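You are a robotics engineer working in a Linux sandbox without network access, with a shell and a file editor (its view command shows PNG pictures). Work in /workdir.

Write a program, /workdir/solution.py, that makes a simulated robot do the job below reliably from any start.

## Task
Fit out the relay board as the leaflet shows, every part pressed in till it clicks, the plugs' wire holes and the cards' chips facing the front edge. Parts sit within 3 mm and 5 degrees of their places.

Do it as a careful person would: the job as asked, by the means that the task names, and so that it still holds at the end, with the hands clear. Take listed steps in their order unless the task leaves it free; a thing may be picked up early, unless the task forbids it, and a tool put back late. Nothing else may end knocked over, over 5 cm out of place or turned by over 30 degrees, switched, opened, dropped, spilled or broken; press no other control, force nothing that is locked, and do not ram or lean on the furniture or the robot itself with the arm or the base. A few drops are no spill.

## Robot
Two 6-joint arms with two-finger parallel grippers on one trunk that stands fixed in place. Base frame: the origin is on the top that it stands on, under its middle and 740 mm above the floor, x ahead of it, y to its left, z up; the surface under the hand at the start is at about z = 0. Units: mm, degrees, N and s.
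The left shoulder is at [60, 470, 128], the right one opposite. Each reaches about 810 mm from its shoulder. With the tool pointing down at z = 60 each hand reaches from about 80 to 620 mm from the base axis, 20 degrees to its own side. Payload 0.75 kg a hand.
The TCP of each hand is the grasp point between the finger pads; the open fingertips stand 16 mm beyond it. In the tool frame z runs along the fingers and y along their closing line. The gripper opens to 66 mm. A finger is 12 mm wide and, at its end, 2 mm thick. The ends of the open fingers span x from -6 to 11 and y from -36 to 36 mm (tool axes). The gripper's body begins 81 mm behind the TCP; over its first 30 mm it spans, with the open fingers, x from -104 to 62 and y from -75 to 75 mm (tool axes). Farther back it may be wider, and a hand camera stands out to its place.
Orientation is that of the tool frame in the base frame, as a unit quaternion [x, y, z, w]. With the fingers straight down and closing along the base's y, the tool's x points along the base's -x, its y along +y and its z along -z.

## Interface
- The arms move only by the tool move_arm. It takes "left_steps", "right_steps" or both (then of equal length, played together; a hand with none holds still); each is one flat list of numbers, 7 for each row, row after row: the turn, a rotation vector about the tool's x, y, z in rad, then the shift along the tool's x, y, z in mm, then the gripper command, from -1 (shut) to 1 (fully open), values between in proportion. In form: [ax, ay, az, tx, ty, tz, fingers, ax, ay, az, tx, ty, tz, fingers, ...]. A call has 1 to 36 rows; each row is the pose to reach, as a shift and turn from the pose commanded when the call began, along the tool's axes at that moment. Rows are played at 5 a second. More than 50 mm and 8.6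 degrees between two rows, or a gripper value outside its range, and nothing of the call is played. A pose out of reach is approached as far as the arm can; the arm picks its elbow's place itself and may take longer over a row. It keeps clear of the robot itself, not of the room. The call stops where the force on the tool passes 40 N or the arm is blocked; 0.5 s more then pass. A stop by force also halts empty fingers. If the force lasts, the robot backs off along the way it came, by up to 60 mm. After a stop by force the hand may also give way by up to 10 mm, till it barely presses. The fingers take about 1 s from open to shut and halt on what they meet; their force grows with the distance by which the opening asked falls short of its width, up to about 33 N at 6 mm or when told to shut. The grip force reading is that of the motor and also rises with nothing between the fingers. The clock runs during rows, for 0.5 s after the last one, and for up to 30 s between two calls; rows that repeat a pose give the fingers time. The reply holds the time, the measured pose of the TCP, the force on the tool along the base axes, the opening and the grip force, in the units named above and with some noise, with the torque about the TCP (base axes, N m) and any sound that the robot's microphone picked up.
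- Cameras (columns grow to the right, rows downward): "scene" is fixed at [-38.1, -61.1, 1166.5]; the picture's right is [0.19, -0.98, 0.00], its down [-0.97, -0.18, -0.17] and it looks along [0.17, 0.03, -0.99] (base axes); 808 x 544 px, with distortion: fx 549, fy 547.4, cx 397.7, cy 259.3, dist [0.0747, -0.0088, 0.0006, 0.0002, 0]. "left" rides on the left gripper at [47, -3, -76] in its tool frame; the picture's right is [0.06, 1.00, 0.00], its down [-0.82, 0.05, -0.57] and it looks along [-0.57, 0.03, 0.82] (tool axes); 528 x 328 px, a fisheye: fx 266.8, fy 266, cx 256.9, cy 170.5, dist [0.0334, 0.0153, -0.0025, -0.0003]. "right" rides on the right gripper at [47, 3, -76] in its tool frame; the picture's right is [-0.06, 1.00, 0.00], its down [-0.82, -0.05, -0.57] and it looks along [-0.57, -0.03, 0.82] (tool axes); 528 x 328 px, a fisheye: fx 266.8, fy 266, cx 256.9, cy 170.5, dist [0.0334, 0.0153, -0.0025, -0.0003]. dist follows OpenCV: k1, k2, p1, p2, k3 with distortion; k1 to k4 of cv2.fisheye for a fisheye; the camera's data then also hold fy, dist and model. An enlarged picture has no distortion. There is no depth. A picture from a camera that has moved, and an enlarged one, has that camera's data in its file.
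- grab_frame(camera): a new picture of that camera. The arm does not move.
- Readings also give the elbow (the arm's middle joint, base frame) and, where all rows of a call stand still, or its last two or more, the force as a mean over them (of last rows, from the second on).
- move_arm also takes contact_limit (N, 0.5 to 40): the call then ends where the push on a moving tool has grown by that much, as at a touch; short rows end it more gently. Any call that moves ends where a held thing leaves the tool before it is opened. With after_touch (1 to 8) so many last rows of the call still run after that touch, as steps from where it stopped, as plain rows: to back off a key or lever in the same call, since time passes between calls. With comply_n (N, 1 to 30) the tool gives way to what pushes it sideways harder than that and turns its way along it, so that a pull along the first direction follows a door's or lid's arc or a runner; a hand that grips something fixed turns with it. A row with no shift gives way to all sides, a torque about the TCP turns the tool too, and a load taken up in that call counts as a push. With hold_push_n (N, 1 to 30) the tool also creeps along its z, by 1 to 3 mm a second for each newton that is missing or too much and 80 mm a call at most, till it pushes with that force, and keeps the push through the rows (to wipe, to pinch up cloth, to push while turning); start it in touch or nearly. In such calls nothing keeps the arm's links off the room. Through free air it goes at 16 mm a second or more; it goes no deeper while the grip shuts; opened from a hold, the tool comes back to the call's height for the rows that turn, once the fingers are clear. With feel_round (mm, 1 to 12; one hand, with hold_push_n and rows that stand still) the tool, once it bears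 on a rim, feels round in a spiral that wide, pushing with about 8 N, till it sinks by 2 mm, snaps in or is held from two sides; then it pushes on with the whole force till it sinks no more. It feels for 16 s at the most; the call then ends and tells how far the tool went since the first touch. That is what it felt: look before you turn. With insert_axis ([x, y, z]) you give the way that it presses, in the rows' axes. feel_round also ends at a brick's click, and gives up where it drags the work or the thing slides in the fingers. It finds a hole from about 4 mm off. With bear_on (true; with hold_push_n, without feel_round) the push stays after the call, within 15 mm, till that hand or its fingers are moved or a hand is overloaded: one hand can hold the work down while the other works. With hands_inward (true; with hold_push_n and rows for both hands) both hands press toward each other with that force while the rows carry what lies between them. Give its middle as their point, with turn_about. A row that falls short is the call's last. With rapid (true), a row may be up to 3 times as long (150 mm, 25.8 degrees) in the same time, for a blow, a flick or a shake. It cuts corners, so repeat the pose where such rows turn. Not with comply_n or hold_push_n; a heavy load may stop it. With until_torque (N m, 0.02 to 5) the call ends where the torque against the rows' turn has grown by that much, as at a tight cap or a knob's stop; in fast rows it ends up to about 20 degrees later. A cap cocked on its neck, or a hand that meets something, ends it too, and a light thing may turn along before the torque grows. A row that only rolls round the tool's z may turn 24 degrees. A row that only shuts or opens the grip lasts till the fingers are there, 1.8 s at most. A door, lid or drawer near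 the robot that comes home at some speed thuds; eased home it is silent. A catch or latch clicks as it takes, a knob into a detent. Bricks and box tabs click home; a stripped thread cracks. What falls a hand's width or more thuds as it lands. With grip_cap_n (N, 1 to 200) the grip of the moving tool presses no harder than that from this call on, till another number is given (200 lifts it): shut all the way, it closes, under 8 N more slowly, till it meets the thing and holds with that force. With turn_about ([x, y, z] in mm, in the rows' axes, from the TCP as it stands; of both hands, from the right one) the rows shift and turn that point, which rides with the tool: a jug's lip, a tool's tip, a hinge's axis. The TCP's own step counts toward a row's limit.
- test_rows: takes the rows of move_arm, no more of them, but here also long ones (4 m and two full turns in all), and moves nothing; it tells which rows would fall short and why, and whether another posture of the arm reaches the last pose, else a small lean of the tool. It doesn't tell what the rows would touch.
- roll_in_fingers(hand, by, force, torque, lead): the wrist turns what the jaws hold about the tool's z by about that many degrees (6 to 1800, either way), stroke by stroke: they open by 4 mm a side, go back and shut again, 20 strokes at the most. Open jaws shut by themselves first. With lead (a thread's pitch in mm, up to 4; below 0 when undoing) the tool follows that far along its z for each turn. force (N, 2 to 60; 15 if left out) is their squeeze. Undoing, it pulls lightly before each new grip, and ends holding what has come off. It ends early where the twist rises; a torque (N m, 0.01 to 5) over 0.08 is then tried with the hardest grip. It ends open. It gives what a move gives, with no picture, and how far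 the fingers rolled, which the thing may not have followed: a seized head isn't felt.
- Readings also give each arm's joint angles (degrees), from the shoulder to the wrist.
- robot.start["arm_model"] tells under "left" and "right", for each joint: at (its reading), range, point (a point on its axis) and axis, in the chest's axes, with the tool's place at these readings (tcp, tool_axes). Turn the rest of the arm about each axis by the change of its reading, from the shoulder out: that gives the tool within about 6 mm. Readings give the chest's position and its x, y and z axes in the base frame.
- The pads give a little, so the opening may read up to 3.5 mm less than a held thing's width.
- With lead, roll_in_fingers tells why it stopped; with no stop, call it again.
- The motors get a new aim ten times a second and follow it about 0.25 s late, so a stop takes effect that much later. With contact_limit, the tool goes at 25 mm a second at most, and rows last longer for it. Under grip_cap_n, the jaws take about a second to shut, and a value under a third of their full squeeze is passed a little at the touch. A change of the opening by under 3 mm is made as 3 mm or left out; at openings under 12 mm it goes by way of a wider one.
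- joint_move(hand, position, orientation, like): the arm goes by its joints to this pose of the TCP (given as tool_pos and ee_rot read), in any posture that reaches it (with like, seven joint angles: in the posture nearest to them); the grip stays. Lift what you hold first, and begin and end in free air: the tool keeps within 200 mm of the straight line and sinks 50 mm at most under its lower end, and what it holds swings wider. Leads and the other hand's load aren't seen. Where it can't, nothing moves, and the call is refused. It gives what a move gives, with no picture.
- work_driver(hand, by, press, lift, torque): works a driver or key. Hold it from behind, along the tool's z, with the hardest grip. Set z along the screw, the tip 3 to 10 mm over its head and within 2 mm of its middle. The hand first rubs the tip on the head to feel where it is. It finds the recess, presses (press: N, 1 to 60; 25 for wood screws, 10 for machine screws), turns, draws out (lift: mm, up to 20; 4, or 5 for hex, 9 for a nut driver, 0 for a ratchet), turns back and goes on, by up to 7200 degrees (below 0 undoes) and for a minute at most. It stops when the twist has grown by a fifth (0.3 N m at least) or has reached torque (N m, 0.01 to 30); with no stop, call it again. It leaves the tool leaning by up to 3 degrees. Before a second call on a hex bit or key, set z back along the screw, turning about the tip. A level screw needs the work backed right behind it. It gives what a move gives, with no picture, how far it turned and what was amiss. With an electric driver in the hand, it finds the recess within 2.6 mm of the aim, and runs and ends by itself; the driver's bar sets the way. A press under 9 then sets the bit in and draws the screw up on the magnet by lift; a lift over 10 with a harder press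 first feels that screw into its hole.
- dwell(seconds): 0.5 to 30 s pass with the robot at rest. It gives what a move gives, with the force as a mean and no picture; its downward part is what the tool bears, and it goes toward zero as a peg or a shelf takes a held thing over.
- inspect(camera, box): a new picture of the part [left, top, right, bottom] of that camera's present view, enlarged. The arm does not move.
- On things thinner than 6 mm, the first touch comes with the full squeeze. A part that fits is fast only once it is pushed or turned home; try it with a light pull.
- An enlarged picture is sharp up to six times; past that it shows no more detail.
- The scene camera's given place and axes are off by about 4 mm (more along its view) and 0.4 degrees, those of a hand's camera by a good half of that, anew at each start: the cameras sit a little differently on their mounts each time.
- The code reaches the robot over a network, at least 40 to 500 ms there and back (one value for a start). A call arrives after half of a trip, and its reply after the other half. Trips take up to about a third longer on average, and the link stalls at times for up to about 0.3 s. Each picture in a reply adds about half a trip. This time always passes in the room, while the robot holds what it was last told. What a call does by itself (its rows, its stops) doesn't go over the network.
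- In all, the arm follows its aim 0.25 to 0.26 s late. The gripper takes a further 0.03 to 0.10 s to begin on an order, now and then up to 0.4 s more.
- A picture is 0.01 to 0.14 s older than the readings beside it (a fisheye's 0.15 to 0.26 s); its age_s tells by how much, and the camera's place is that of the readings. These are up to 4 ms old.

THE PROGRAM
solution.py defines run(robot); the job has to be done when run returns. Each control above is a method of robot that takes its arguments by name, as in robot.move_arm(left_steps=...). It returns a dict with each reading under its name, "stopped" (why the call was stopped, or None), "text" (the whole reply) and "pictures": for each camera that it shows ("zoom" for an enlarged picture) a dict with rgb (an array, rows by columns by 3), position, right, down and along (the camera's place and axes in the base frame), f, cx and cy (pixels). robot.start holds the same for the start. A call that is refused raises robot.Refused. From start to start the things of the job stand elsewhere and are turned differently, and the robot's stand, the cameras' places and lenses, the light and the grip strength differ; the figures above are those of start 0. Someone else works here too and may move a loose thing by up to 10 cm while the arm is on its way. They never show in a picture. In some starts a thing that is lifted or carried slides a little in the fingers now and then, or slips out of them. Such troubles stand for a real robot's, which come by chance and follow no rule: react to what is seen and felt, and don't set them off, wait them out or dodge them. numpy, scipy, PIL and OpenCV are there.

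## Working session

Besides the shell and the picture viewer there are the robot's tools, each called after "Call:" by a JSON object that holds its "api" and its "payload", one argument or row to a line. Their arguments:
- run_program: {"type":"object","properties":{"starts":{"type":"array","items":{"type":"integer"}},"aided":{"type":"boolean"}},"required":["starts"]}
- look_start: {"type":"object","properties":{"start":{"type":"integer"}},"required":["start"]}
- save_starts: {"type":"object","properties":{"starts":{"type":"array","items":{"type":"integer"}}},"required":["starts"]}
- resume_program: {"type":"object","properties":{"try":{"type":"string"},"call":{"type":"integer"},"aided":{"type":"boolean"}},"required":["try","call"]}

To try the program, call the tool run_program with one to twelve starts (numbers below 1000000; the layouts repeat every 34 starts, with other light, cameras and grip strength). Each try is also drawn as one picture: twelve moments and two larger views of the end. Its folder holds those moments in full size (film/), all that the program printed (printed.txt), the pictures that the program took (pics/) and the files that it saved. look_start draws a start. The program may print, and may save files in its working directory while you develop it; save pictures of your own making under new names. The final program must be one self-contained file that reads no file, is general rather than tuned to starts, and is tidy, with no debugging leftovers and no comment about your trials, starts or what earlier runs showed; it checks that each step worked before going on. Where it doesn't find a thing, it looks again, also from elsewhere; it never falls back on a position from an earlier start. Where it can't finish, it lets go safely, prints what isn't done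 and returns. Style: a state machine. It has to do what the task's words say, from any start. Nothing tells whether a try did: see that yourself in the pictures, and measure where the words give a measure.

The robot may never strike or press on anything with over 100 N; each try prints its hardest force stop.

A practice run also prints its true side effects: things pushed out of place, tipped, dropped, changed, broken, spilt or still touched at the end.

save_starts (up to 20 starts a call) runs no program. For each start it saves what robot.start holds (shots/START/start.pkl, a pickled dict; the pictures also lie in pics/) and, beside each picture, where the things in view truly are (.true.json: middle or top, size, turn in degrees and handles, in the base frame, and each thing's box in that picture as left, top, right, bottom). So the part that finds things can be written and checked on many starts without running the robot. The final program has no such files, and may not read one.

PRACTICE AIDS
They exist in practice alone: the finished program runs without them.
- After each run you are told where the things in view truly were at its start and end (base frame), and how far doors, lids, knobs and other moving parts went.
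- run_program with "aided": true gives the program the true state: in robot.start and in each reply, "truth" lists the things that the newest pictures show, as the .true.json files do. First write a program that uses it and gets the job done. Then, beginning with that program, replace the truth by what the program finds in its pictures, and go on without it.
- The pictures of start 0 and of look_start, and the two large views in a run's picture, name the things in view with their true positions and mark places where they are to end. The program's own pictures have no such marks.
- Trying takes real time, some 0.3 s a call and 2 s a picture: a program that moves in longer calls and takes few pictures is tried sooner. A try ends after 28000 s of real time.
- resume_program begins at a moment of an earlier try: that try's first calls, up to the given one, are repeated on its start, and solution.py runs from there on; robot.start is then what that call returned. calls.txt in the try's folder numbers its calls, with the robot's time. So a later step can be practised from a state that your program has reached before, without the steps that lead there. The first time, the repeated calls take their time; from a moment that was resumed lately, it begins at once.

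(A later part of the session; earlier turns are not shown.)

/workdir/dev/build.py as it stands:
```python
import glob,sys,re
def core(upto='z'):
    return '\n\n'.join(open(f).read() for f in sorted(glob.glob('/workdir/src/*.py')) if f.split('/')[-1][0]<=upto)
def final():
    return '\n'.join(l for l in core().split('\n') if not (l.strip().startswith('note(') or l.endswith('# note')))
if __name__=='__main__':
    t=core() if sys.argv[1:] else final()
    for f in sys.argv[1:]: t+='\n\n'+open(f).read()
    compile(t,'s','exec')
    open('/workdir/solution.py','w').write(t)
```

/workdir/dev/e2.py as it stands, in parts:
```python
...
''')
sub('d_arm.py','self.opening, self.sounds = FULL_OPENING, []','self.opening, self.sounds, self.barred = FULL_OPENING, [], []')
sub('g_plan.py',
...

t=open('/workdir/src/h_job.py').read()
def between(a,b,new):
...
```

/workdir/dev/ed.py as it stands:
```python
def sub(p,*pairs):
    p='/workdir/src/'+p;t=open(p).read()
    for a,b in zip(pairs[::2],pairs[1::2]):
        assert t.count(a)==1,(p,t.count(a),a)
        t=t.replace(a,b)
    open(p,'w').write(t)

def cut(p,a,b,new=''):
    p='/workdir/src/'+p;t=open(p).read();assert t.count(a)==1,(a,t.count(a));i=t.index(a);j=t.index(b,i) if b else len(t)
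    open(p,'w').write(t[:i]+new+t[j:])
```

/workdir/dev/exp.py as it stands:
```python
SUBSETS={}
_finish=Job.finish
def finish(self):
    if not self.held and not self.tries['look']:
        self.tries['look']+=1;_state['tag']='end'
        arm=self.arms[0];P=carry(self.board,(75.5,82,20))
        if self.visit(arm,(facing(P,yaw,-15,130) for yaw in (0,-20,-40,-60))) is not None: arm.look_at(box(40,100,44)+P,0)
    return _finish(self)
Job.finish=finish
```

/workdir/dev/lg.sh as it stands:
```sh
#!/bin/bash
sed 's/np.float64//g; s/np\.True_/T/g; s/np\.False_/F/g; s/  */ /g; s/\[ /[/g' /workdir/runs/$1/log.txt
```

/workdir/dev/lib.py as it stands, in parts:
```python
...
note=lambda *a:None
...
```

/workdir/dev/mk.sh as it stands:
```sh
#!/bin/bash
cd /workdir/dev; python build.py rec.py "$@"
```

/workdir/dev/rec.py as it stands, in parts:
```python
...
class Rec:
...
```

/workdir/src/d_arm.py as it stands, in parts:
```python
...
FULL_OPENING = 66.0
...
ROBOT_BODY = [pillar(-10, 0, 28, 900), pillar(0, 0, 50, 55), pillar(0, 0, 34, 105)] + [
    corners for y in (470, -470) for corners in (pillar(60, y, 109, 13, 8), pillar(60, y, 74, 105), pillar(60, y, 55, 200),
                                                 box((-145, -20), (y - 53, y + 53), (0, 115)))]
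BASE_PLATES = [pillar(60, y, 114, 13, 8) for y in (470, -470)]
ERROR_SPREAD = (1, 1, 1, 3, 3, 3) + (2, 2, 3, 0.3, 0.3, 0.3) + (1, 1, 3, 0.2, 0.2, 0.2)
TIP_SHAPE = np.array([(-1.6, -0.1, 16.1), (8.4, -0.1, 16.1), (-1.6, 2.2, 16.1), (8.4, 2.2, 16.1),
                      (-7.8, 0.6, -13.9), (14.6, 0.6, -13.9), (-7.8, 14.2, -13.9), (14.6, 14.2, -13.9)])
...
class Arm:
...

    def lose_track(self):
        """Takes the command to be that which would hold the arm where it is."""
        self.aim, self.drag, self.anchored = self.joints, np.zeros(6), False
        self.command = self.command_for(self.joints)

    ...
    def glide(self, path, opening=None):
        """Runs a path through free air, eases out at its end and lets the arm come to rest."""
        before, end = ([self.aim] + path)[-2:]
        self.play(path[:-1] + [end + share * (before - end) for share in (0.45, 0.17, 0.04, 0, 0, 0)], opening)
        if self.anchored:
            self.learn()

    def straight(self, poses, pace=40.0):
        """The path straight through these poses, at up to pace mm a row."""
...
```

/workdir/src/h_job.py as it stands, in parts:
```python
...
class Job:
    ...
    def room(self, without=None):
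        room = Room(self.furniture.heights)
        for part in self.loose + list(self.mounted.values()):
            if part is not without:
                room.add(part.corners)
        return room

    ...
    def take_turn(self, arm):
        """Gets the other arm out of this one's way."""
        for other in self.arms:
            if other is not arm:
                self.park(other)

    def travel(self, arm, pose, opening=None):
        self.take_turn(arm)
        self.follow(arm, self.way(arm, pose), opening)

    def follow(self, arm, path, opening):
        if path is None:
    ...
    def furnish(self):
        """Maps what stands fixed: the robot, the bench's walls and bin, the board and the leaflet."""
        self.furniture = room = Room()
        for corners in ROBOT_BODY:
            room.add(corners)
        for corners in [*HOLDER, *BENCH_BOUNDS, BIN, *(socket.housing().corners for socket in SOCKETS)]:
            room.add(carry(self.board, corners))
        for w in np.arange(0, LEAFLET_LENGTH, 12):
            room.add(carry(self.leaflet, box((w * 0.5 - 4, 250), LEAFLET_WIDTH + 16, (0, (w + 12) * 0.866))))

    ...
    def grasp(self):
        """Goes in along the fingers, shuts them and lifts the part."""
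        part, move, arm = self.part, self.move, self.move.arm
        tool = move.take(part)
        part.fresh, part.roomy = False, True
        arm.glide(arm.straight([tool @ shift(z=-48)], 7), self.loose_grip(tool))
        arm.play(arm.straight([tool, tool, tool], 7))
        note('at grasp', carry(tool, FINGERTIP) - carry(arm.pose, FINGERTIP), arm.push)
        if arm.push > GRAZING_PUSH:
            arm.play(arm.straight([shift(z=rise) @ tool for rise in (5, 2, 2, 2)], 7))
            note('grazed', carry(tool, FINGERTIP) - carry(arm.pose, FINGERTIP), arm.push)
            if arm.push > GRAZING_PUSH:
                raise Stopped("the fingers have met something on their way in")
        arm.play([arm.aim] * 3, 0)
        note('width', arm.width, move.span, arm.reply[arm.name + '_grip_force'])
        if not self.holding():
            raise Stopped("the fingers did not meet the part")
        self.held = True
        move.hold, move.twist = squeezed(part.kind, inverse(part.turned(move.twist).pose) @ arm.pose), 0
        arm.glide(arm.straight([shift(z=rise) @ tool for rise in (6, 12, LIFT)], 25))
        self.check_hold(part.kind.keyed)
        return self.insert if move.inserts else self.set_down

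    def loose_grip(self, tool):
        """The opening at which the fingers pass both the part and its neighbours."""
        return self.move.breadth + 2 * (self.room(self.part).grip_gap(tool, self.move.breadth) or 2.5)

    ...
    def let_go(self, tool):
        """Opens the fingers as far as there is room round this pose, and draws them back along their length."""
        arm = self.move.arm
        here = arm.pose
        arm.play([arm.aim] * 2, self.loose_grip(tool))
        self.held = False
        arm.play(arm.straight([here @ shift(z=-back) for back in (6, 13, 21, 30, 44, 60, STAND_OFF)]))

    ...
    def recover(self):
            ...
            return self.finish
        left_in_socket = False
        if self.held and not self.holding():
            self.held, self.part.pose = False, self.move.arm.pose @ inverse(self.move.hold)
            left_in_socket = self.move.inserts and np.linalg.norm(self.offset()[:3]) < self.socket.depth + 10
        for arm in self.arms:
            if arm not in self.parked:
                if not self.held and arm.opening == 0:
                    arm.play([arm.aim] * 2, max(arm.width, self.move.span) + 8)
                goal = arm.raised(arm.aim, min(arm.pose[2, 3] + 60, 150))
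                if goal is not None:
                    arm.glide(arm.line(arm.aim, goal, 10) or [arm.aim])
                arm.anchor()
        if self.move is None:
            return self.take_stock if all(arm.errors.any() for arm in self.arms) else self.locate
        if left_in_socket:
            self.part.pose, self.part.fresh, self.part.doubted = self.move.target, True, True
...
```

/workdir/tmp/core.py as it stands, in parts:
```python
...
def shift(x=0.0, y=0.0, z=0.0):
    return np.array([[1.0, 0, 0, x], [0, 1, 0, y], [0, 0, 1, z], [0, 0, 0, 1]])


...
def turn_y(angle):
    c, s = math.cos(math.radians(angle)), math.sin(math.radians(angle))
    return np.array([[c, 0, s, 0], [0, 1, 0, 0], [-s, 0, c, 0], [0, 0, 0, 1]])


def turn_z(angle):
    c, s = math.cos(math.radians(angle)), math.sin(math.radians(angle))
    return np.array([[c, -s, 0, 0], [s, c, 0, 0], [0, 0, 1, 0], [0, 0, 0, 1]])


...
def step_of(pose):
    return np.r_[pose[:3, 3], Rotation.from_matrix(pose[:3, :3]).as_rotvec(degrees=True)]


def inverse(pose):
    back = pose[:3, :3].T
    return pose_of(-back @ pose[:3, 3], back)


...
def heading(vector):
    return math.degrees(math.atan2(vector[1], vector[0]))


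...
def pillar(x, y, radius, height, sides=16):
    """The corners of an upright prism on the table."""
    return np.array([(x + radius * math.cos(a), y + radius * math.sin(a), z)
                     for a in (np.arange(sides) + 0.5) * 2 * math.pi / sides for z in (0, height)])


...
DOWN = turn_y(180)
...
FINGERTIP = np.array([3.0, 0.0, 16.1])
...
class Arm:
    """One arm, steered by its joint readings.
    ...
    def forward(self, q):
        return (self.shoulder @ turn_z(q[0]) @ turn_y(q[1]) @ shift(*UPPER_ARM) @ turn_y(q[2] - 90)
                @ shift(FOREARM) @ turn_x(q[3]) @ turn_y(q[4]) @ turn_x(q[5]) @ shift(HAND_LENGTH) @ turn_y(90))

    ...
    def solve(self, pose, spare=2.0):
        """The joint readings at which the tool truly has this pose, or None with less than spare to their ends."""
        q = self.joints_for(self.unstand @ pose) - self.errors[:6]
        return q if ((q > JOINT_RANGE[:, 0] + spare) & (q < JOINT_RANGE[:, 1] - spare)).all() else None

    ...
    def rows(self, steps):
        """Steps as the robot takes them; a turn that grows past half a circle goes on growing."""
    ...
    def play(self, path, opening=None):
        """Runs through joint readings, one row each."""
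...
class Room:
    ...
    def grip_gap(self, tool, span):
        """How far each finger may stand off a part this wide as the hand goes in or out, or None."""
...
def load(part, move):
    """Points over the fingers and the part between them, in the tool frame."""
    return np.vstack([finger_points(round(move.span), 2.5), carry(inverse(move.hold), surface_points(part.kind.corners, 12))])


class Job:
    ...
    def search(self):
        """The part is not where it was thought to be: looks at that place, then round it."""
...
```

View /workdir/tmp/a.png

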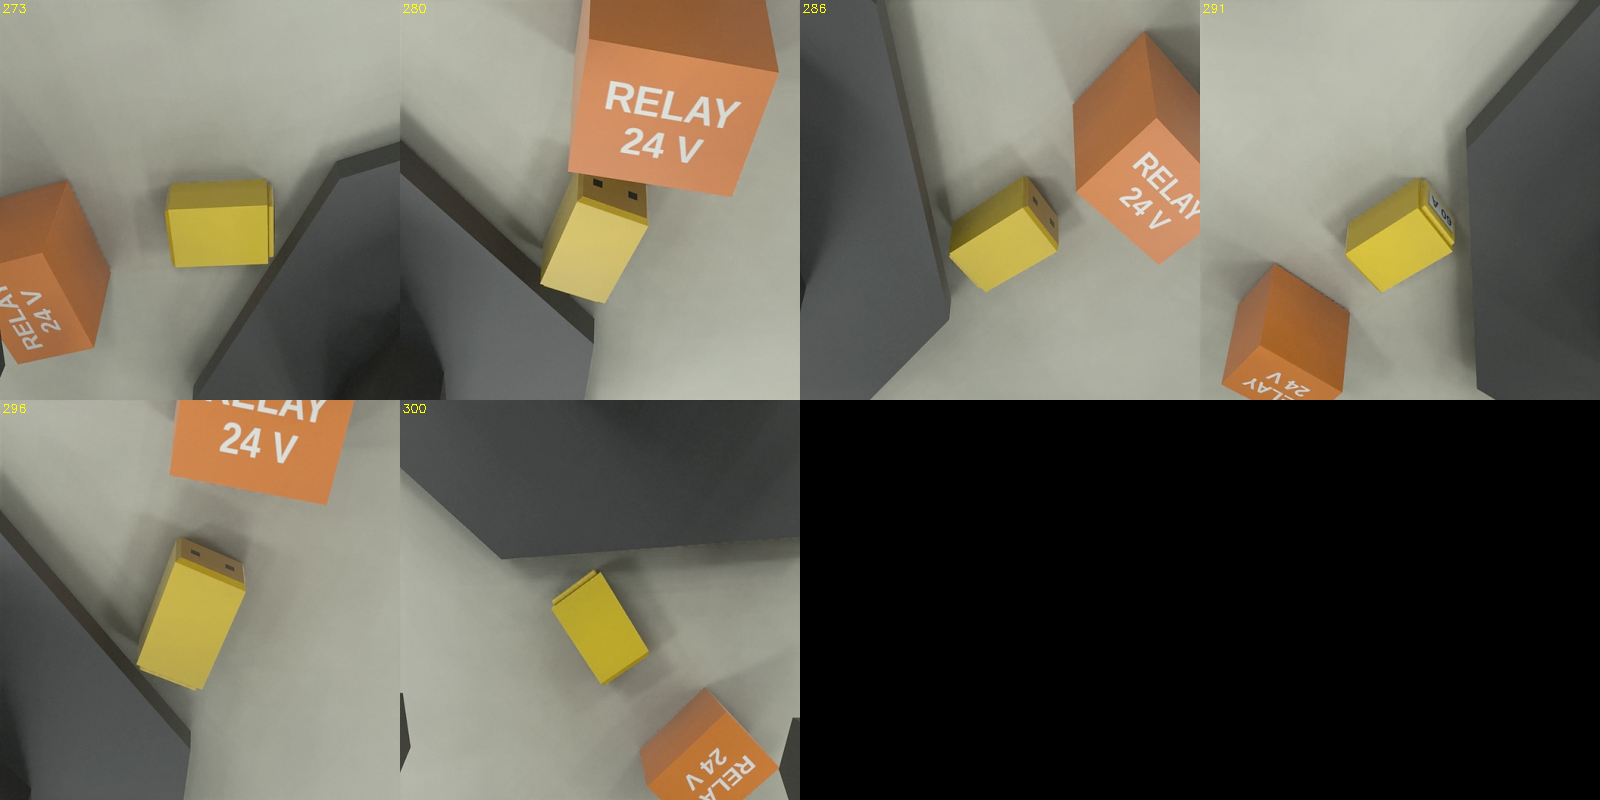

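```bash
cd /workdir/dev; cat w14.py | head -40; python - <<'E'
from lib import *
for s in range(34):
    T={}
    for f in glob.glob(f'/workdir/shots/{s}/pics/*.true.json'):
        j=json.load(open(f));j=j if isinstance(j,list) else j.get('things',j)
        for t in j:
            p=t.get('middle') or t.get('centre')
            if p:T[t['name'],tuple(p)]=t
    for (n,p),t in T.items():
        for y in(470,-470):
            r=math.hypot(p[0]-60,p[1]-y)
            if r<170:print(s,n,p,round(r),round(heading((p[0]-60,p[1]-y))),t.get('yaw'),t.get('tilt'))
E
cat > probe.py <<'E'
def run(robot):
    robot=Rec(robot);arm=Arm(robot,'left');out=[]
    def limit(r,az,yaw,tilt,opening):
        P=np.array([60+r*math.cos(math.radians(az)),470+r*math.sin(math.radians(az)),0])
        zs=[160,130,100]+list(range(84,-3,-3))
        R=turn_z(az)@turn_y(tilt)@turn_z(yaw)@DOWN
        poses=[shift(*P)@shift(z=z)@R@shift(*-FINGERTIP) for z in zs]
        qs=[arm.solve(p,0) for p in poses]
        k=next((i for i in range(len(qs)) if all(q is not None for q in qs[i:])),None)
        if k is None:return None
        poses,zs=poses[k:],zs[k:]
        pre=[arm.forward(q) for q in np.linspace(arm.joints,qs[k],5)[1:-1]]
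        arm.opening=opening
        t=robot.test_rows(**arm.rows([step_of(inverse(arm.command)@p) for p in pre+poses]))['text']
        m=re.search(r'\(row (\d+): ([^;]*)',t)
        if not m:return -1
        i=int(m[1])-4
        return f"{zs[i] if i>=0 else 'pre'}{'' if 'body' in m[2] else '?'}{'^' if i==0 else ''}"
    for actual in (66,10):
        arm.play([arm.aim]*8,actual)
        for opening in (66,10):
            for yaw in (0,):
                note('actual',actual,'rows',opening,'yaw',yaw,[limit(r,-53,yaw,20,opening) for r in range(105,166,6)])
    for az in (-53,-30,-75):
        for tilt in (0,15,30,45):
            for yaw in (0,45,90,-45,-90,180):
                note('az',az,'tilt',tilt,'yaw',yaw,*[limit(r,az,yaw,tilt,26) for r in range(105,166,10)])
E
./mk.sh probe.py
```

```text
from w3 import *
dump=lambda **k:None
only=lambda todo,tries:todo
Arm.passes=lambda *a:True
def _glide(s,path,opening=None): s.aim=s.joints=path[-1]
Arm.glide=_glide
SECOND={0:(401,231,-45),1:(38,346,-15),2:(173,264,95),4:(103,7,85),8:(489,247,-45),10:(221,202,90),12:(37,307,72),14:(79,258,87),15:(317,318,35),16:(24,205,50),18:(61,228,98),19:(300,403,28),20:(174,379,-55),21:(396,356,15),22:(27,285,48),24:(28,262,-25),26:(31,114,50),27:(146,-5,-38),28:(160,358,90),31:(106,10,45),32:(487,275,-55)}
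def layout(s):
    st=start_of(s);job=Job(Fake(st));p=st['pictures']['scene'];v=View(p,given_pose(p))
    f=f'../tmp/lay{s}.pkl'
    if not os.path.exists(f):pickle.dump((find_board(v)[0],find_leaflet(v)[0]),open(f,'wb'))
    job.board,job.leaflet=pickle.load(open(f,'rb'));job.furnish()
    T=json.load(open(f'../shots/{s}/pics/000_scene.true.json'));T=T if isinstance(T,list) else T['things']
    for t in T:
        k=KINDS[kname(t['name'])];r=k.rests[0] if t['tilt']<5 else min(k.rests[1:],key=lambda r:abs(carry(r,k.corners)[:,2].max()-t['foot_top_z'][1])+abs(r[2,2])*9)
        job.loose.append(Part(k,shift(*t['centre'][:2])@turn_z(t['yaw']-90)@r))
    if s in SECOND:
        x,y,h=SECOND[s];k=KINDS['heat sink'];job.loose.append(Part(k,shift(x,y)@turn_z(h+float(os.environ.get('FLIP',0)))@k.rests[1]))
    return job
if __name__=='__main__':
  for s in map(int,sys.argv[1:]):
    job=layout(s);t0=time.process_time();o=[''];job.examine=lambda p:o.append('NONE ')
    for a in job.arms: job.park(a)
    while True:
        st=job.choose()
        if st==job.finish:break
        if st!=job.approach:continue
        m,p=job.move,job.part;a=m.arm
        o.append(('' if p.kind.name==job.socket.takes else '('+p.kind.name+')')+(a.name[0].upper() if m.inserts else a.name[0])+'*'*int(m.cost>15))
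        if os.environ.get('V')==job.socket.name:print(p.middle.round(),p.pose[:3,2],'->',m.target[:3,3].round(),m.target[:3,2],m.arm.name,m.hold[:3,2],round(m.cost,1))
        p.pose=m.target;p.roomy=True;job.parked.discard(a);a.aim=a.solve(m.target@m.hold@shift(z=-STAND_OFF))
        if m.inserts:job.loose.remove(p);job.mounted[job.socket.name]=p;o.append(str(round(math.degrees(math.acos(min(1,-m.hold[2,2])))) or '')+' ')
    print(s,f'{time.process_time()-t0:.0f}s',''.join(o),[len(a.barred) for a in job.arms])
0 five-way terminal plug (70.0, -305.0, 13.0) 165 87 -129.0 0
1 red fuse (137.0, 364.0, 7.0) 131 -54 131.0 90
1 five-way terminal plug (139.0, -322.0, 9.0) 168 62 -85.0 90
2 orange relay (179.0, 365.0, 17.0) 159 -41 -93.0 0
2 yellow fuse (133.0, 372.0, 7.0) 122 -53 -105.0 90
3 three-way terminal plug (211.0, -393.0, 13.0) 169 27 -108.0 0
3 four-way terminal plug (131.0, -333.0, 13.0) 154 63 -73.0 0
3 heat sink (78.0, 335.0, 12.0) 136 -82 80.0 90
4 red fuse (33.0, 305.0, 7.0) 167 -99 -131.0 90
4 five-way terminal plug (184.0, -387.0, 9.0) 149 34 -169.0 90
7 three-way terminal plug (66.0, -321.0, 13.0) 149 88 -78.0 0
7 blue network card (115.0, -330.0, 23.0) 150 69 -57.0 0
9 four-way terminal plug (104.0, -319.0, 13.0) 157 74 -96.0 0
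11 orange relay (141.0, 364.0, 17.0) 133 -53 -54.0 0
11 silver converter (47.0, -333.0, 10.0) 138 95 -7.0 0
12 blue relay (214.0, 522.0, 11.0) 163 19 -95.0 90
12 five-way terminal plug (160.0, -344.0, 9.0) 161 52 102.0 90
13 orange relay (220.0, 415.0, 17.0) 169 -19 -113.0 0
13 pink fuse (206.0, 486.0, 7.0) 147 6 -72.0 90
14 pink fuse (47.0, 355.0, 7.0) 116 -96 -86.0 90
14 five-way terminal plug (145.0, -332.0, 9.0) 162 58 -123.0 90
15 five-way terminal plug (177.0, -572.0, 9.0) 155 -41 -102.0 90
15 four-way terminal plug (89.0, -311.0, 13.0) 162 80 -94.0 0
17 five-way terminal plug (204.0, -403.0, 9.0) 159 25 -97.0 90
18 blue relay (197.0, 529.0, 11.0) 149 23 -159.0 90
18 green fuse (34.0, 321.0, 7.0) 151 -100 34.0 90
19 five-way terminal plug (133.0, -348.0, 9.0) 142 59 -160.0 90
20 blue relay (212.0, 444.0, 11.0) 154 -10 84.0 90
21 pink fuse (204.0, 425.0, 7.0) 151 -17 -85.0 90
21 three-way terminal plug (125.0, -325.0, 13.0) 159 66 -101.0 0
22 two-way terminal plug (194.0, -366.0, 8.0) 170 38 -29.0 90
23 four-way terminal plug (99.0, -318.0, 13.0) 157 76 -133.0 0
24 blue network card (182.0, -436.0, 23.0) 127 16 -73.0 0
25 orange relay (210.0, 406.0, 11.0) 163 -23 -114.0 90
25 five-way terminal plug (112.0, -344.0, 13.0) 136 68 -120.0 0
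26 blue network card (129.0, -331.0, 23.0) 155 64 -83.0 0
27 three-way terminal plug (87.0, -307.0, 13.0) 165 81 -84.0 0
27 five-way terminal plug (206.0, -522.0, 9.0) 155 -20 160.0 90
29 three-way terminal plug (164.0, -390.0, 13.0) 131 38 -49.0 0
30 blue relay (130.0, 345.0, 11.0) 143 -61 -157.0 90
30 pink fuse (200.0, 462.0, 7.0) 140 -3 -94.0 90
30 five-way terminal plug (65.0, -339.0, 9.0) 131 88 -75.0 90
31 four-way terminal plug (168.0, -367.0, 13.0) 149 44 -138.0 0
32 silver converter (136.0, -338.0, 10.0) 152 60 -158.0 0
33 blue relay (218.0, 478.0, 11.0) 158 3 143.0 90
33 red fuse (102.0, 354.0, 7.0) 123 -70 -20.0 90
33 five-way terminal plug (53.0, -341.0, 13.0) 129 93 -75.0 0
```

Call:
{"api": "run_program", "payload": {
  "starts": [138]
}}

```text
start 138: the program ran to its end; ended at 91 s after 466 calls; force stops 0; side effects: none; picture: runs/019_start138/film.png
truly, at the start (base frame, mm): blue relay middle [159.0, 200.0, 17.0], turned -121.0 degrees; orange relay middle [307.0, 243.0, 17.0], turned -79.0 degrees; orange relay middle [179.0, 365.0, 17.0], turned -93.0 degrees; blue relay middle [345.0, 496.0, 11.0], turned 164.0 degrees; pink fuse middle [110.0, 143.0, 7.0], turned 39.0 degrees; green fuse middle [70.0, 59.0, 7.0], turned -86.0 degrees; red fuse middle [387.0, 251.0, 7.0], turned 109.0 degrees; yellow fuse middle [133.0, 372.0, 7.0], turned -105.0 degrees; three-way terminal plug middle [317.0, -205.0, 13.0], turned -48.0 degrees; five-way terminal plug middle [284.0, -523.0, 9.0], turned 178.0 degrees; two-way terminal plug middle [187.0, -232.0, 13.0], turned -59.0 degrees; four-way terminal plug middle [99.0, -259.0, 9.0], turned -30.0 degrees; green control card middle [264.0, -217.0, 23.0], turned -73.0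 degrees; blue network card middle [321.0, -305.0, 5.0], turned 108.0 degrees; silver converter middle [131.0, -98.0, 10.0], turned -14.0 degrees; heat sink middle [441.0, -2.0, 12.0], turned 96.0 degrees
truly, at the end (base frame, mm): blue relay middle [159.0, 200.0, 17.0], turned -121.0 degrees; orange relay middle [307.0, 243.0, 17.0], turned -79.0 degrees; orange relay middle [179.0, 365.0, 17.0], turned -93.0 degrees; blue relay middle [345.0, 496.0, 11.0], turned 164.0 degrees; pink fuse middle [110.0, 143.0, 7.0], turned 39.0 degrees; green fuse middle [70.0, 59.0, 7.0], turned -86.0 degrees; red fuse middle [387.0, 251.0, 7.0], turned 109.0 degrees; yellow fuse middle [133.0, 372.0, 7.0], turned -105.0 degrees; three-way terminal plug middle [317.0, -205.0, 13.0], turned -48.0 degrees; five-way terminal plug middle [284.0, -523.0, 9.0], turned 178.0 degrees; two-way terminal plug middle [187.0, -232.0, 13.0], turned -59.0 degrees; four-way terminal plug middle [99.0, -259.0, 9.0], turned -30.0 degrees; green control card middle [264.0, -217.0, 23.0], turned -73.0 degrees; blue network card middle [321.0, -305.0, 5.0], turned 108.0 degrees; silver converter middle [131.0, -98.0, 10.0], turned -14.0 degrees; heat sink middle [441.0, -2.0, 12.0], turned 96.0 degrees
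```

```bash
cd /workdir; dev/lg.sh 019_start138 | cut -c1-200
```

```text
[12 2] actual 66 rows 66 yaw 0 ['81', '78', -1, -1, -1, -1, -1, -1, -1, -1, -1]
[23 2] actual 66 rows 10 yaw 0 ['81', '78', -1, -1, -1, -1, -1, -1, -1, -1, -1]
[35 10] actual 10 rows 66 yaw 0 ['81', '78', '75', -1, -1, -1, -1, -1, -1, -1, -1]
[46 10] actual 10 rows 10 yaw 0 ['81', '78', '75', -1, -1, -1, -1, -1, -1, -1, -1]
[53 10] az -53 tilt 0 yaw 0 81 81 42 18 -1 -1 -1
[60 10] az -53 tilt 0 yaw 45 81 81 66 45 24 -1 -1
[67 10] az -53 tilt 0 yaw 90 81 81 63 42 -1 -1 -1
[74 10] az -53 tilt 0 yaw -45 78 78 63 36 18 -1 -1
[81 10] az -53 tilt 0 yaw -90 78 78 63 39 3 -1 -1
[81 10] az -53 tilt 0 yaw 180 None None None None None None None
[88 10] az -53 tilt 15 yaw 0 81 78 -1 -1 -1 -1 -1
[95 10] az -53 tilt 15 yaw 45 81 78 45 -1 -1 -1 -1
[102 10] az -53 tilt 15 yaw 90 81 78 36 -1 -1 -1 -1
[109 10] az -53 tilt 15 yaw -45 81 78 24 -1 -1 -1 -1
[116 10] az -53 tilt 15 yaw -90 81 78 36 -1 -1 -1 -1
[116 10] az -53 tilt 15 yaw 180 None None None None None None None
[123 10] az -53 tilt 30 yaw 0 84 75 -1 -1 -1 -1 -1
[130 10] az -53 tilt 30 yaw 45 81 75 -1 -1 -1 -1 -1
[137 10] az -53 tilt 30 yaw 90 84 75 -1 -1 -1 -1 -1
[144 10] az -53 tilt 30 yaw -45 81 75 -1 -1 -1 -1 -1
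[151 10] az -53 tilt 30 yaw -90 81 75 -1 -1 -1 -1 -1
[151 10] az -53 tilt 30 yaw 180 None None None None None None None
[158 10] az -53 tilt 45 yaw 0 84 75 -1 -1 -1 -1 -1
[165 10] az -53 tilt 45 yaw 45 84 75 -1 -1 -1 -1 -1
[172 10] az -53 tilt 45 yaw 90 84 75 -1 -1 -1 -1 -1
[179 10] az -53 tilt 45 yaw -45 84 72 -1 -1 -1 -1 -1
[186 10] az -53 tilt 45 yaw -90 84 75 -1 -1 -1 -1 -1
[186 10] az -53 tilt 45 yaw 180 None None None None None None None
[193 10] az -30 tilt 0 yaw 0 81 81 54 18 -1 -1 -1
[200 10] az -30 tilt 0 yaw 45 81 81 72 51 27 -1 -1
[207 10] az -30 tilt 0 yaw 90 81 81 69 45 18 -1 -1
[214 10] az -30 tilt 0 yaw -45 78 78 78 51 30 -1 -1
[221 10] az -30 tilt 0 yaw -90 81 81 69 45 9 -1 -1
[221 10] az -30 tilt 0 yaw 180 None None None None None None None
[228 10] az -30 tilt 15 yaw 0 84 78 -1 -1 -1 -1 -1
[235 10] az -30 tilt 15 yaw 45 84 78 66 9 -1 -1 -1
[242 10] az -30 tilt 15 yaw 90 84 78 54 -1 -1 -1 -1
[249 10] az -30 tilt 15 yaw -45 81 78 75 12 -1 -1 -1
[256 10] az -30 tilt 15 yaw -90 81 78 57 -1 -1 -1 -1
[256 10] az -30 tilt 15 yaw 180 None None None None None None None
[263 10] az -30 tilt 30 yaw 0 84 78 -1 -1 -1 -1 -1
[270 10] az -30 tilt 30 yaw 45 84 78 -1 -1 -1 -1 -1
[277 10] az -30 tilt 30 yaw 90 84 78 -1 -1 -1 -1 -1
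[284 10] az -30 tilt 30 yaw -45 84 78 -1 -1 -1 -1 -1
[291 10] az -30 tilt 30 yaw -90 84 78 -1 -1 -1 -1 -1
[291 10] az -30 tilt 30 yaw 180 None None None None None None None
[298 10] az -30 tilt 45 yaw 0 84 78 -1 -1 -1 -1 -1
[305 10] az -30 tilt 45 yaw 45 84 78 -1 -1 -1 -1 -1
[312 10] az -30 tilt 45 yaw 90 84 75 -1 -1 -1 -1 -1
[319 10] az -30 tilt 45 yaw -45 84 78 -1 -1 -1 -1 -1
[326 10] az -30 tilt 45 yaw -90 84 75 -1 -1 -1 -1 -1
[326 10] az -30 tilt 45 yaw 180 None None None None None None None
[333 10] az -75 tilt 0 yaw 0 84 45 21 -1 -1 -1 -1
[340 10] az -75 tilt 0 yaw 45 84 63 39 21 -1 -1 -1
[347 10] az -75 tilt 0 yaw 90 84 63 42 12 -1 -1 -1
[354 10] az -75 tilt 0 yaw -45 84 63 45 24 -1 -1 -1
[361 10] az -75 tilt 0 yaw -90 84 63 45 12 -1 -1 -1
[361 10] az -75 tilt 0 yaw 180 None None None None None None None
[368 10] az -75 tilt 15 yaw 0 81 -1 -1 -1 -1 -1 -1
[375 10] az -75 tilt 15 yaw 45 81 33 -1 -1 -1 -1 -1
[382 10] az -75 tilt 15 yaw 90 84 39 -1 -1 -1 -1 -1
[389 10] az -75 tilt 15 yaw -45 81 36 -1 -1 -1 -1 -1
[396 10] az -75 tilt 15 yaw -90 84 33 -1 -1 -1 -1 -1
[396 10] az -75 tilt 15 yaw 180 None None None None None None None
[403 10] az -75 tilt 30 yaw 0 78 -1 -1 -1 -1 -1 -1
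[410 10] az -75 tilt 30 yaw 45 75 -1 -1 -1 -1 -1 -1
[417 10] az -75 tilt 30 yaw 90 78 -1 -1 -1 -1 -1 -1
[424 10] az -75 tilt 30 yaw -45 78 -1 -1 -1 -1 -1 -1
[431 10] az -75 tilt 30 yaw -90 81 -1 -1 -1 -1 -1 -1
[431 10] az -75 tilt 30 yaw 180 None None None None None None None
[438 10] az -75 tilt 45 yaw 0 75 -1 -1 -1 -1 -1 -1
[445 10] az -75 tilt 45 yaw 45 72 -1 -1 -1 -1 -1 -1
[452 10] az -75 tilt 45 yaw 90 72 -1 -1 -1 -1 -1 -1
[459 10] az -75 tilt 45 yaw -45 -1 -1 -1 -1 -1 -1 -1
[466 10] az -75 tilt 45 yaw -90 72 -1 -1 -1 -1 -1 -1
[466 10] az -75 tilt 45 yaw 180 None None None None None None None
```

```bash
cd /workdir/dev; cat > probe.py <<'E'
def run(robot):
    robot=Rec(robot)
    def limit(arm,az,yaw,tilt,z):
        rs=[170,150]+list(np.arange(135,91,-1.5))
        R=turn_z(az)@turn_y(tilt)@turn_z(yaw)@DOWN
        poses=[shift(60+r*math.cos(math.radians(az)),470*arm.side+r*math.sin(math.radians(az)),z)@R@shift(*-FINGERTIP) for r in rs]
        q=arm.solve(poses[0],0)
        if q is None:return None
        pre=[arm.forward(q) for q in np.linspace(arm.joints,q,5)[1:-1]]
        try:t=robot.test_rows(**arm.rows([step_of(inverse(arm.command)@p) for p in pre+poses]))['text']
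        except robot.Refused: return 'ref'
        m=re.search(r'\(row (\d+): ([^;]*)',t)
        if not m:return -1
        i=int(m[1])-4
        return f"{rs[i] if i>=0 else 'pre'}{'' if 'body' in m[2] else '?'}"
    for name in('left','right'):
        arm=Arm(robot,name)
        arm.play([arm.aim]*8,0);note(arm.width)
        for yaw,z in ((90,6),(0,6),(90,40)):
            note(name,'yaw',yaw,'z',z,*[f'{az}:{limit(arm,az*arm.side,yaw,30,z)}' for az in range(-130,71,10)])
        for o in (20,40,66):
            arm.play([arm.aim]*8,o)
            note(name,'open',arm.width,*[f'{az}:{limit(arm,az*arm.side,yaw,30,6)}' for az in (-90,-50,0) for yaw in(90,0)])
E
./mk.sh probe.py
```

```text
(no output)
```

Call:
{"api": "run_program", "payload": {
  "starts": [138]
}}

```text
start 138: the program ran to its end; ended at 50 s after 170 calls; force stops 0; side effects: none; picture: runs/020_start138/film.png
truly, at the start (base frame, mm): blue relay middle [159.0, 200.0, 17.0], turned -121.0 degrees; orange relay middle [307.0, 243.0, 17.0], turned -79.0 degrees; orange relay middle [179.0, 365.0, 17.0], turned -93.0 degrees; blue relay middle [345.0, 496.0, 11.0], turned 164.0 degrees; pink fuse middle [110.0, 143.0, 7.0], turned 39.0 degrees; green fuse middle [70.0, 59.0, 7.0], turned -86.0 degrees; red fuse middle [387.0, 251.0, 7.0], turned 109.0 degrees; yellow fuse middle [133.0, 372.0, 7.0], turned -105.0 degrees; three-way terminal plug middle [317.0, -205.0, 13.0], turned -48.0 degrees; five-way terminal plug middle [284.0, -523.0, 9.0], turned 178.0 degrees; two-way terminal plug middle [187.0, -232.0, 13.0], turned -59.0 degrees; four-way terminal plug middle [99.0, -259.0, 9.0], turned -30.0 degrees; green control card middle [264.0, -217.0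, 23.0], turned -73.0 degrees; blue network card middle [321.0, -305.0, 5.0], turned 108.0 degrees; silver converter middle [131.0, -98.0, 10.0], turned -14.0 degrees; heat sink middle [441.0, -2.0, 12.0], turned 96.0 degrees
truly, at the end (base frame, mm): blue relay middle [159.0, 200.0, 17.0], turned -121.0 degrees; orange relay middle [307.0, 243.0, 17.0], turned -79.0 degrees; orange relay middle [179.0, 365.0, 17.0], turned -93.0 degrees; blue relay middle [345.0, 496.0, 11.0], turned 164.0 degrees; pink fuse middle [110.0, 143.0, 7.0], turned 39.0 degrees; green fuse middle [70.0, 59.0, 7.0], turned -86.0 degrees; red fuse middle [387.0, 251.0, 7.0], turned 109.0 degrees; yellow fuse middle [133.0, 372.0, 7.0], turned -105.0 degrees; three-way terminal plug middle [317.0, -205.0, 13.0], turned -48.0 degrees; five-way terminal plug middle [284.0, -523.0, 9.0], turned 178.0 degrees; two-way terminal plug middle [187.0, -232.0, 13.0], turned -59.0 degrees; four-way terminal plug middle [99.0, -259.0, 9.0], turned -30.0 degrees; green control card middle [264.0, -217.0, 23.0], turned -73.0 degrees; blue network card middle [321.0, -305.0, 5.0], turned 108.0 degrees; silver converter middle [131.0, -98.0, 10.0], turned -14.0 degrees; heat sink middle [441.0, -2.0, 12.0], turned 96.0 degrees
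```

```bash
cd /workdir; dev/lg.sh 020_start138 | cut -c1-300
```

```text
[1 2] 0.0
[22 2] left yaw 90 z 6 -130:105.0 -120:106.5 -110:106.5 -100:105.0 -90:100.5 -80:96.0 -70:97.5 -60:103.5 -50:106.5 -40:108.0 -30:108.0 -20:108.0 -10:105.0 0:102.0 10:108.0 20:111.0 30:112.5 40:112.5 50:111.0 60:108.0 70:102.0
[43 2] left yaw 0 z 6 -130:109.5 -120:105.0 -110:105.0 -100:102.0 -90:99.0 -80:94.5 -70:96.0 -60:102.0 -50:105.0 -40:106.5 -30:108.0 -20:106.5 -10:105.0 0:100.5 10:106.5 20:109.5 30:111.0 40:111.0 50:109.5 60:106.5 70:100.5
[64 2] left yaw 90 z 40 -130:109.5 -120:111.0 -110:109.5 -100:108.0 -90:103.5 -80:99.0 -70:100.5 -60:105.0 -50:109.5 -40:111.0 -30:112.5 -20:111.0 -10:108.0 0:103.5 10:111.0 20:115.5 30:117.0 40:117.0 50:115.5 60:111.0 70:105.0
[71 16] left open 20.0 -90:111.0 -90:99.0 -50:115.5 -50:105.0 0:112.5 0:102.0
[78 20] left open 40.0 -90:120.0 -90:99.0 -50:126.0 -50:105.0 0:121.5 0:102.0
[85 23] left open 66.0 -90:132.0 -90:97.5 -50:135.0 -50:102.0 0:132.0 0:102.0
[86 27] 0.0
[107 27] right yaw 90 z 6 -130:106.5 -120:106.5 -110:106.5 -100:105.0 -90:102.0 -80:97.5 -70:97.5 -60:103.5 -50:106.5 -40:108.0 -30:108.0 -20:108.0 -10:105.0 0:100.5 10:106.5 20:111.0 30:112.5 40:112.5 50:111.0 60:106.5 70:102.0
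[128 27] right yaw 0 z 6 -130:111.0 -120:106.5 -110:106.5 -100:105.0 -90:100.5 -80:96.0 -70:97.5 -60:102.0 -50:106.5 -40:108.0 -30:108.0 -20:106.5 -10:103.5 0:100.5 10:106.5 20:109.5 30:111.0 40:111.0 50:109.5 60:105.0 70:100.5
[149 27] right yaw 90 z 40 -130:109.5 -120:111.0 -110:111.0 -100:109.5 -90:105.0 -80:99.0 -70:102.0 -60:106.5 -50:111.0 -40:112.5 -30:112.5 -20:111.0 -10:108.0 0:105.0 10:111.0 20:114.0 30:117.0 40:117.0 50:114.0 60:109.5 70:103.5
[156 41] right open 20.0 -90:111.0 -90:102.0 -50:117.0 -50:106.5 0:111.0 0:102.0
[163 45] right open 40.0 -90:121.5 -90:102.0 -50:126.0 -50:105.0 0:120.0 0:102.0
[170 48] right open 66.0 -90:132.0 -90:100.5 -50:135.0 -50:102.0 0:132.0 0:102.0
```

```bash
cd /workdir/dev; cat > e1.py <<'E'
from ed import *
sub('d_arm.py','''BASE_PLATES = [pillar(60, y, 114, 13, 8) for y in (470, -470)]
''','''BASE_PLATES = [pillar(60, y, 114, 13, 8) for y in (470, -470)]
BASE_GUARDS = [pillar(60, y, 105, 66) for y in (470, -470)]  # the robot keeps its hands out of these
''')
sub('h_job.py','''        for corners in ROBOT_BODY:
''','''        for corners in ROBOT_BODY + BASE_GUARDS:
''',
'''            self.take_turn(arm)
            if not self.held and self.way''','''            self.take_turn(arm)
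            if not self.held:
                arm.open_to(self.loose_grip(move, take))
            if not self.held and self.way''',
'''        arm.glide(arm.straight([tool @ shift(z=-48)], 7), self.loose_grip(tool))
''','''        arm.open_to(self.loose_grip(move, tool))
        arm.glide(arm.straight([tool @ shift(z=-48)], 10))
''',
'''    def loose_grip(self, tool):''','''    def loose_grip(self, move, tool):''',
'''return self.move.breadth + 2 * (self.room(self.part).grip_gap(tool, self.move.breadth) or 2.5)''','''return move.breadth + 2 * (self.room(self.part).grip_gap(tool, move.breadth) or 2.5)''',
'''        arm.play([arm.aim] * 2, self.loose_grip(tool))
''','''        arm.open_to(self.loose_grip(self.move, tool))
''',
'''arm.play([arm.aim] * 2, max(arm.width, self.move.span) + 8)''','''arm.open_to(max(arm.width, self.move.span) + 8)''')
sub('d_arm.py','''    def lose_track(self):''','''    def open_to(self, opening):
        if abs(min(opening, FULL_OPENING) - self.opening) > 1:
            self.play([self.aim] * 2, opening)

    def lose_track(self):''')
E
python e1.py; sed -i 's/^Arm.glide=_glide/Arm.glide=_glide;Arm.open_to=lambda *a:None/' w14.py; nproc; time (seq 0 33 | xargs -P 4 -n 3 python w14.py | sort -n); ../dev/lg.sh 018_start142 | grep -B12 -A12 "did not meet" | cut -c1-200
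```

```text
2
0 15s llL lL R8 L llL L L R R lL llL llL lL llL R16 R rrR  [0, 0]
1 17s (green fuse)l*llL llL R L lL lL lL16 R rR lL lL llL llL8 llL rrR R R  [0, 0]
2 14s rllL rR24 R8 L L L lL8 R rR rL8 llL lL llL R24 rR8 R rrR  [0, 0]
3 10s llL R L8 lL24 L llR R rR lL lL llR8 lL24 R rR rR R  [0, 0]
4 18s llL llL R L llL L lL8 rR R llL llL llL lL8 lL rR8 rR R  [0, 0]
5 13s llL8 R L8 llL24 L lR R R llL lR lL24 rrR R R R rR  [0, 0]
6 14s lL R llL lL L llL8 rR R llL llL llL lL8 R16 R R rR  [0, 0]
7 12s llL R L L16 L L24 rrR R llL llL lL8 llL24 R8 rR R R  [0, 0]
8 13s llL lL L16 L L L L R rR lL lL llL llL lL rrR16 R R  [0, 0]
9 15s llL R L lL8 L llL24 R R lL llL llL8 llL24 llL R R R8  [0, 0]
10 13s lllL lL R L L L L16 R R llL llL lL lR R16 rR rR R  [0, 0]
11 10s lL R8 L L16 L lL8 R rrR lL lL lL llL R24 rrR R rR  [0, 0]
12 20s lL llL R24 L llL llL llL R R llL lL llL llL L16 rR24 R16 R  [0, 0]
13 13s llL L L L L lL R R llL llL llL llL L24 rR24 rR16 R  [0, 0]
14 18s llL lL R L L L lL8 rrR R llL llL llL lL rR24 rR8 R R  [0, 0]
15 17s llL llL24 R L8 lL24 llL lR R R lL lL llR16 lL24 R rrR R R  [0, 0]
16 19s llL lL R L lL lL lL16 r*rR R lL llL llL lL8 rrR16 rrR R R  [0, 0]
17 16s llL R24 L lL L L l*L8 R lL llL lL llL L rrR24 L16 R  [0, 0]
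18 17s llL lL L L llL L llL llL8 R llL lL lL lL llL rR24 rL16 R  [0, 0]
19 19s lL llL L16 L llL llL llL l*lL8 R lL lL lL llL lL rR24 llL R  [0, 0]
20 19s lL lL R lL llL llL lL16 R R llL lL llL llL8 R16 rR R rR  [0, 0]
21 18s rrR16 llL24 R L8 lL24 L lR rlR R llL llL lL16 llL24 R24 rR R rR  [0, 0]
22 24s llL llL24 R L8 L24 L lR rrR R llL llL llL16 llL24 R rR rrR rR  [0, 0]
23 14s llL16 R L L L lL16 R R llL llL lL llL8 R16 rR R R8  [0, 0]
24 15s rL8 lL24 R L8 L24 L llR8 R R16 lL llL llR8 lL24 R rR R rR  [0, 0]
25 14s llL R16 L llL L llL R rR llL8 rR24 lL llL R24 R16 rR R  [0, 0]
26 10s r*R24 lL R L L L llL8 rR R8 lL lL llL llL R16 rR llL R  [0, 0]
27 21s llL lR R L8 L24 L llR R rrR lL llL llL16 llL24 R8 rR R R  [0, 0]
28 15s llL llL R L lL L L16 R R lL lL llL llL8 R24 rrR8 rrR R  [0, 0]
29 11s llL R L8 lL24 L lR R rrR lL lL lL16 llR24 R16 rrR rR R  [0, 0]
30 21s llL R L lL lL llL8 R R llL llL llL lL R16 rrR rrR rR  [0, 0]
31 8s lL8 lR24 R llL8 lL24 L lR R R lL lL lL16 lL24 rR rrR R R  [0, 0]
32 16s lL llL R L llL llL llL16 R R lL llL llL llR8 R16 rR R R  [0, 0]
33 18s llL R L llL llL lL R R llL llL lL llL rR24 R24 R8 R  [0, 0]
[478 834] press bear 16.0 [0.32 -0.27 0.43 -0.06 -0.31 -0.09] [-0.8, 1.5, 22.0] 26.8
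[478 834] STATE release
[479 835] press bear 5.0 [0.32 -0.27 0.63 -0.06 -0.31 -0.09] [-2.4, 6.1, -5.8] 26.8
[482 840] STATE confirm
[482 840] MOUNTED K3
[482 840] STATE choose
[484 840] PLAN K1 next_move blue relay left True 0.0 [143.18 179.53 17.05] [331.31 119.22 25.5 ] tilt [0, 0] 28.1
[484 840] STATE approach
[487 845] pre [(T, 819, (1.0), (0.99)), (T, 819, (1.0), (0.99)), (T, 819, (1.0), (0.99))] [0.35 0.13 0. ]
[487 845] STATE grasp
[489 852] at grasp [-0.47 1.1 0.63] 4.8
[490 854] width 0.0 28.1 23.2
[490 854] STOPPED <run_path>.Stopped: the fingers did not meet the part
[490 854] STATE recover
[493 860] STATE search
[506 876] read [93.53 119.54 11. ] 1.00 [('blue relay', 1032, (0.97), (0.98)), ('blue relay', 1032, (0.97), (0.98))]
[506 876] found blue relay [91.14 122.04 17.05] [0. 0. 1.] -63.88015419274962
[506 876] STATE choose
[508 876] PLAN K1 next_move blue relay left True 0.0 [91.14 122.04 17.05] [331.31 119.22 25.5 ] tilt [0, 0] 28.1
[508 876] STATE approach
[512 883] pre [(T, 806, (0.99), (0.98)), (T, 805, (0.98), (0.98)), (T, 805, (0.98), (0.98))] [-0.11 0.48 0. ]
[512 883] STATE grasp
[514 890] at grasp [0.88 1.03 -0.68] 3.5
[515 893] width 26.8 28.1 29.9
[518 895] hold blue relay 1.00 [0.2 0.12 0.39] [-0.2 0.05 -0.1 ]
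real	4m31.781s
user	8m44.061s
sys	0m11.222s
```

```bash
cd /workdir/dev; ./mk.sh exp.py
```

```text
(no output)
```

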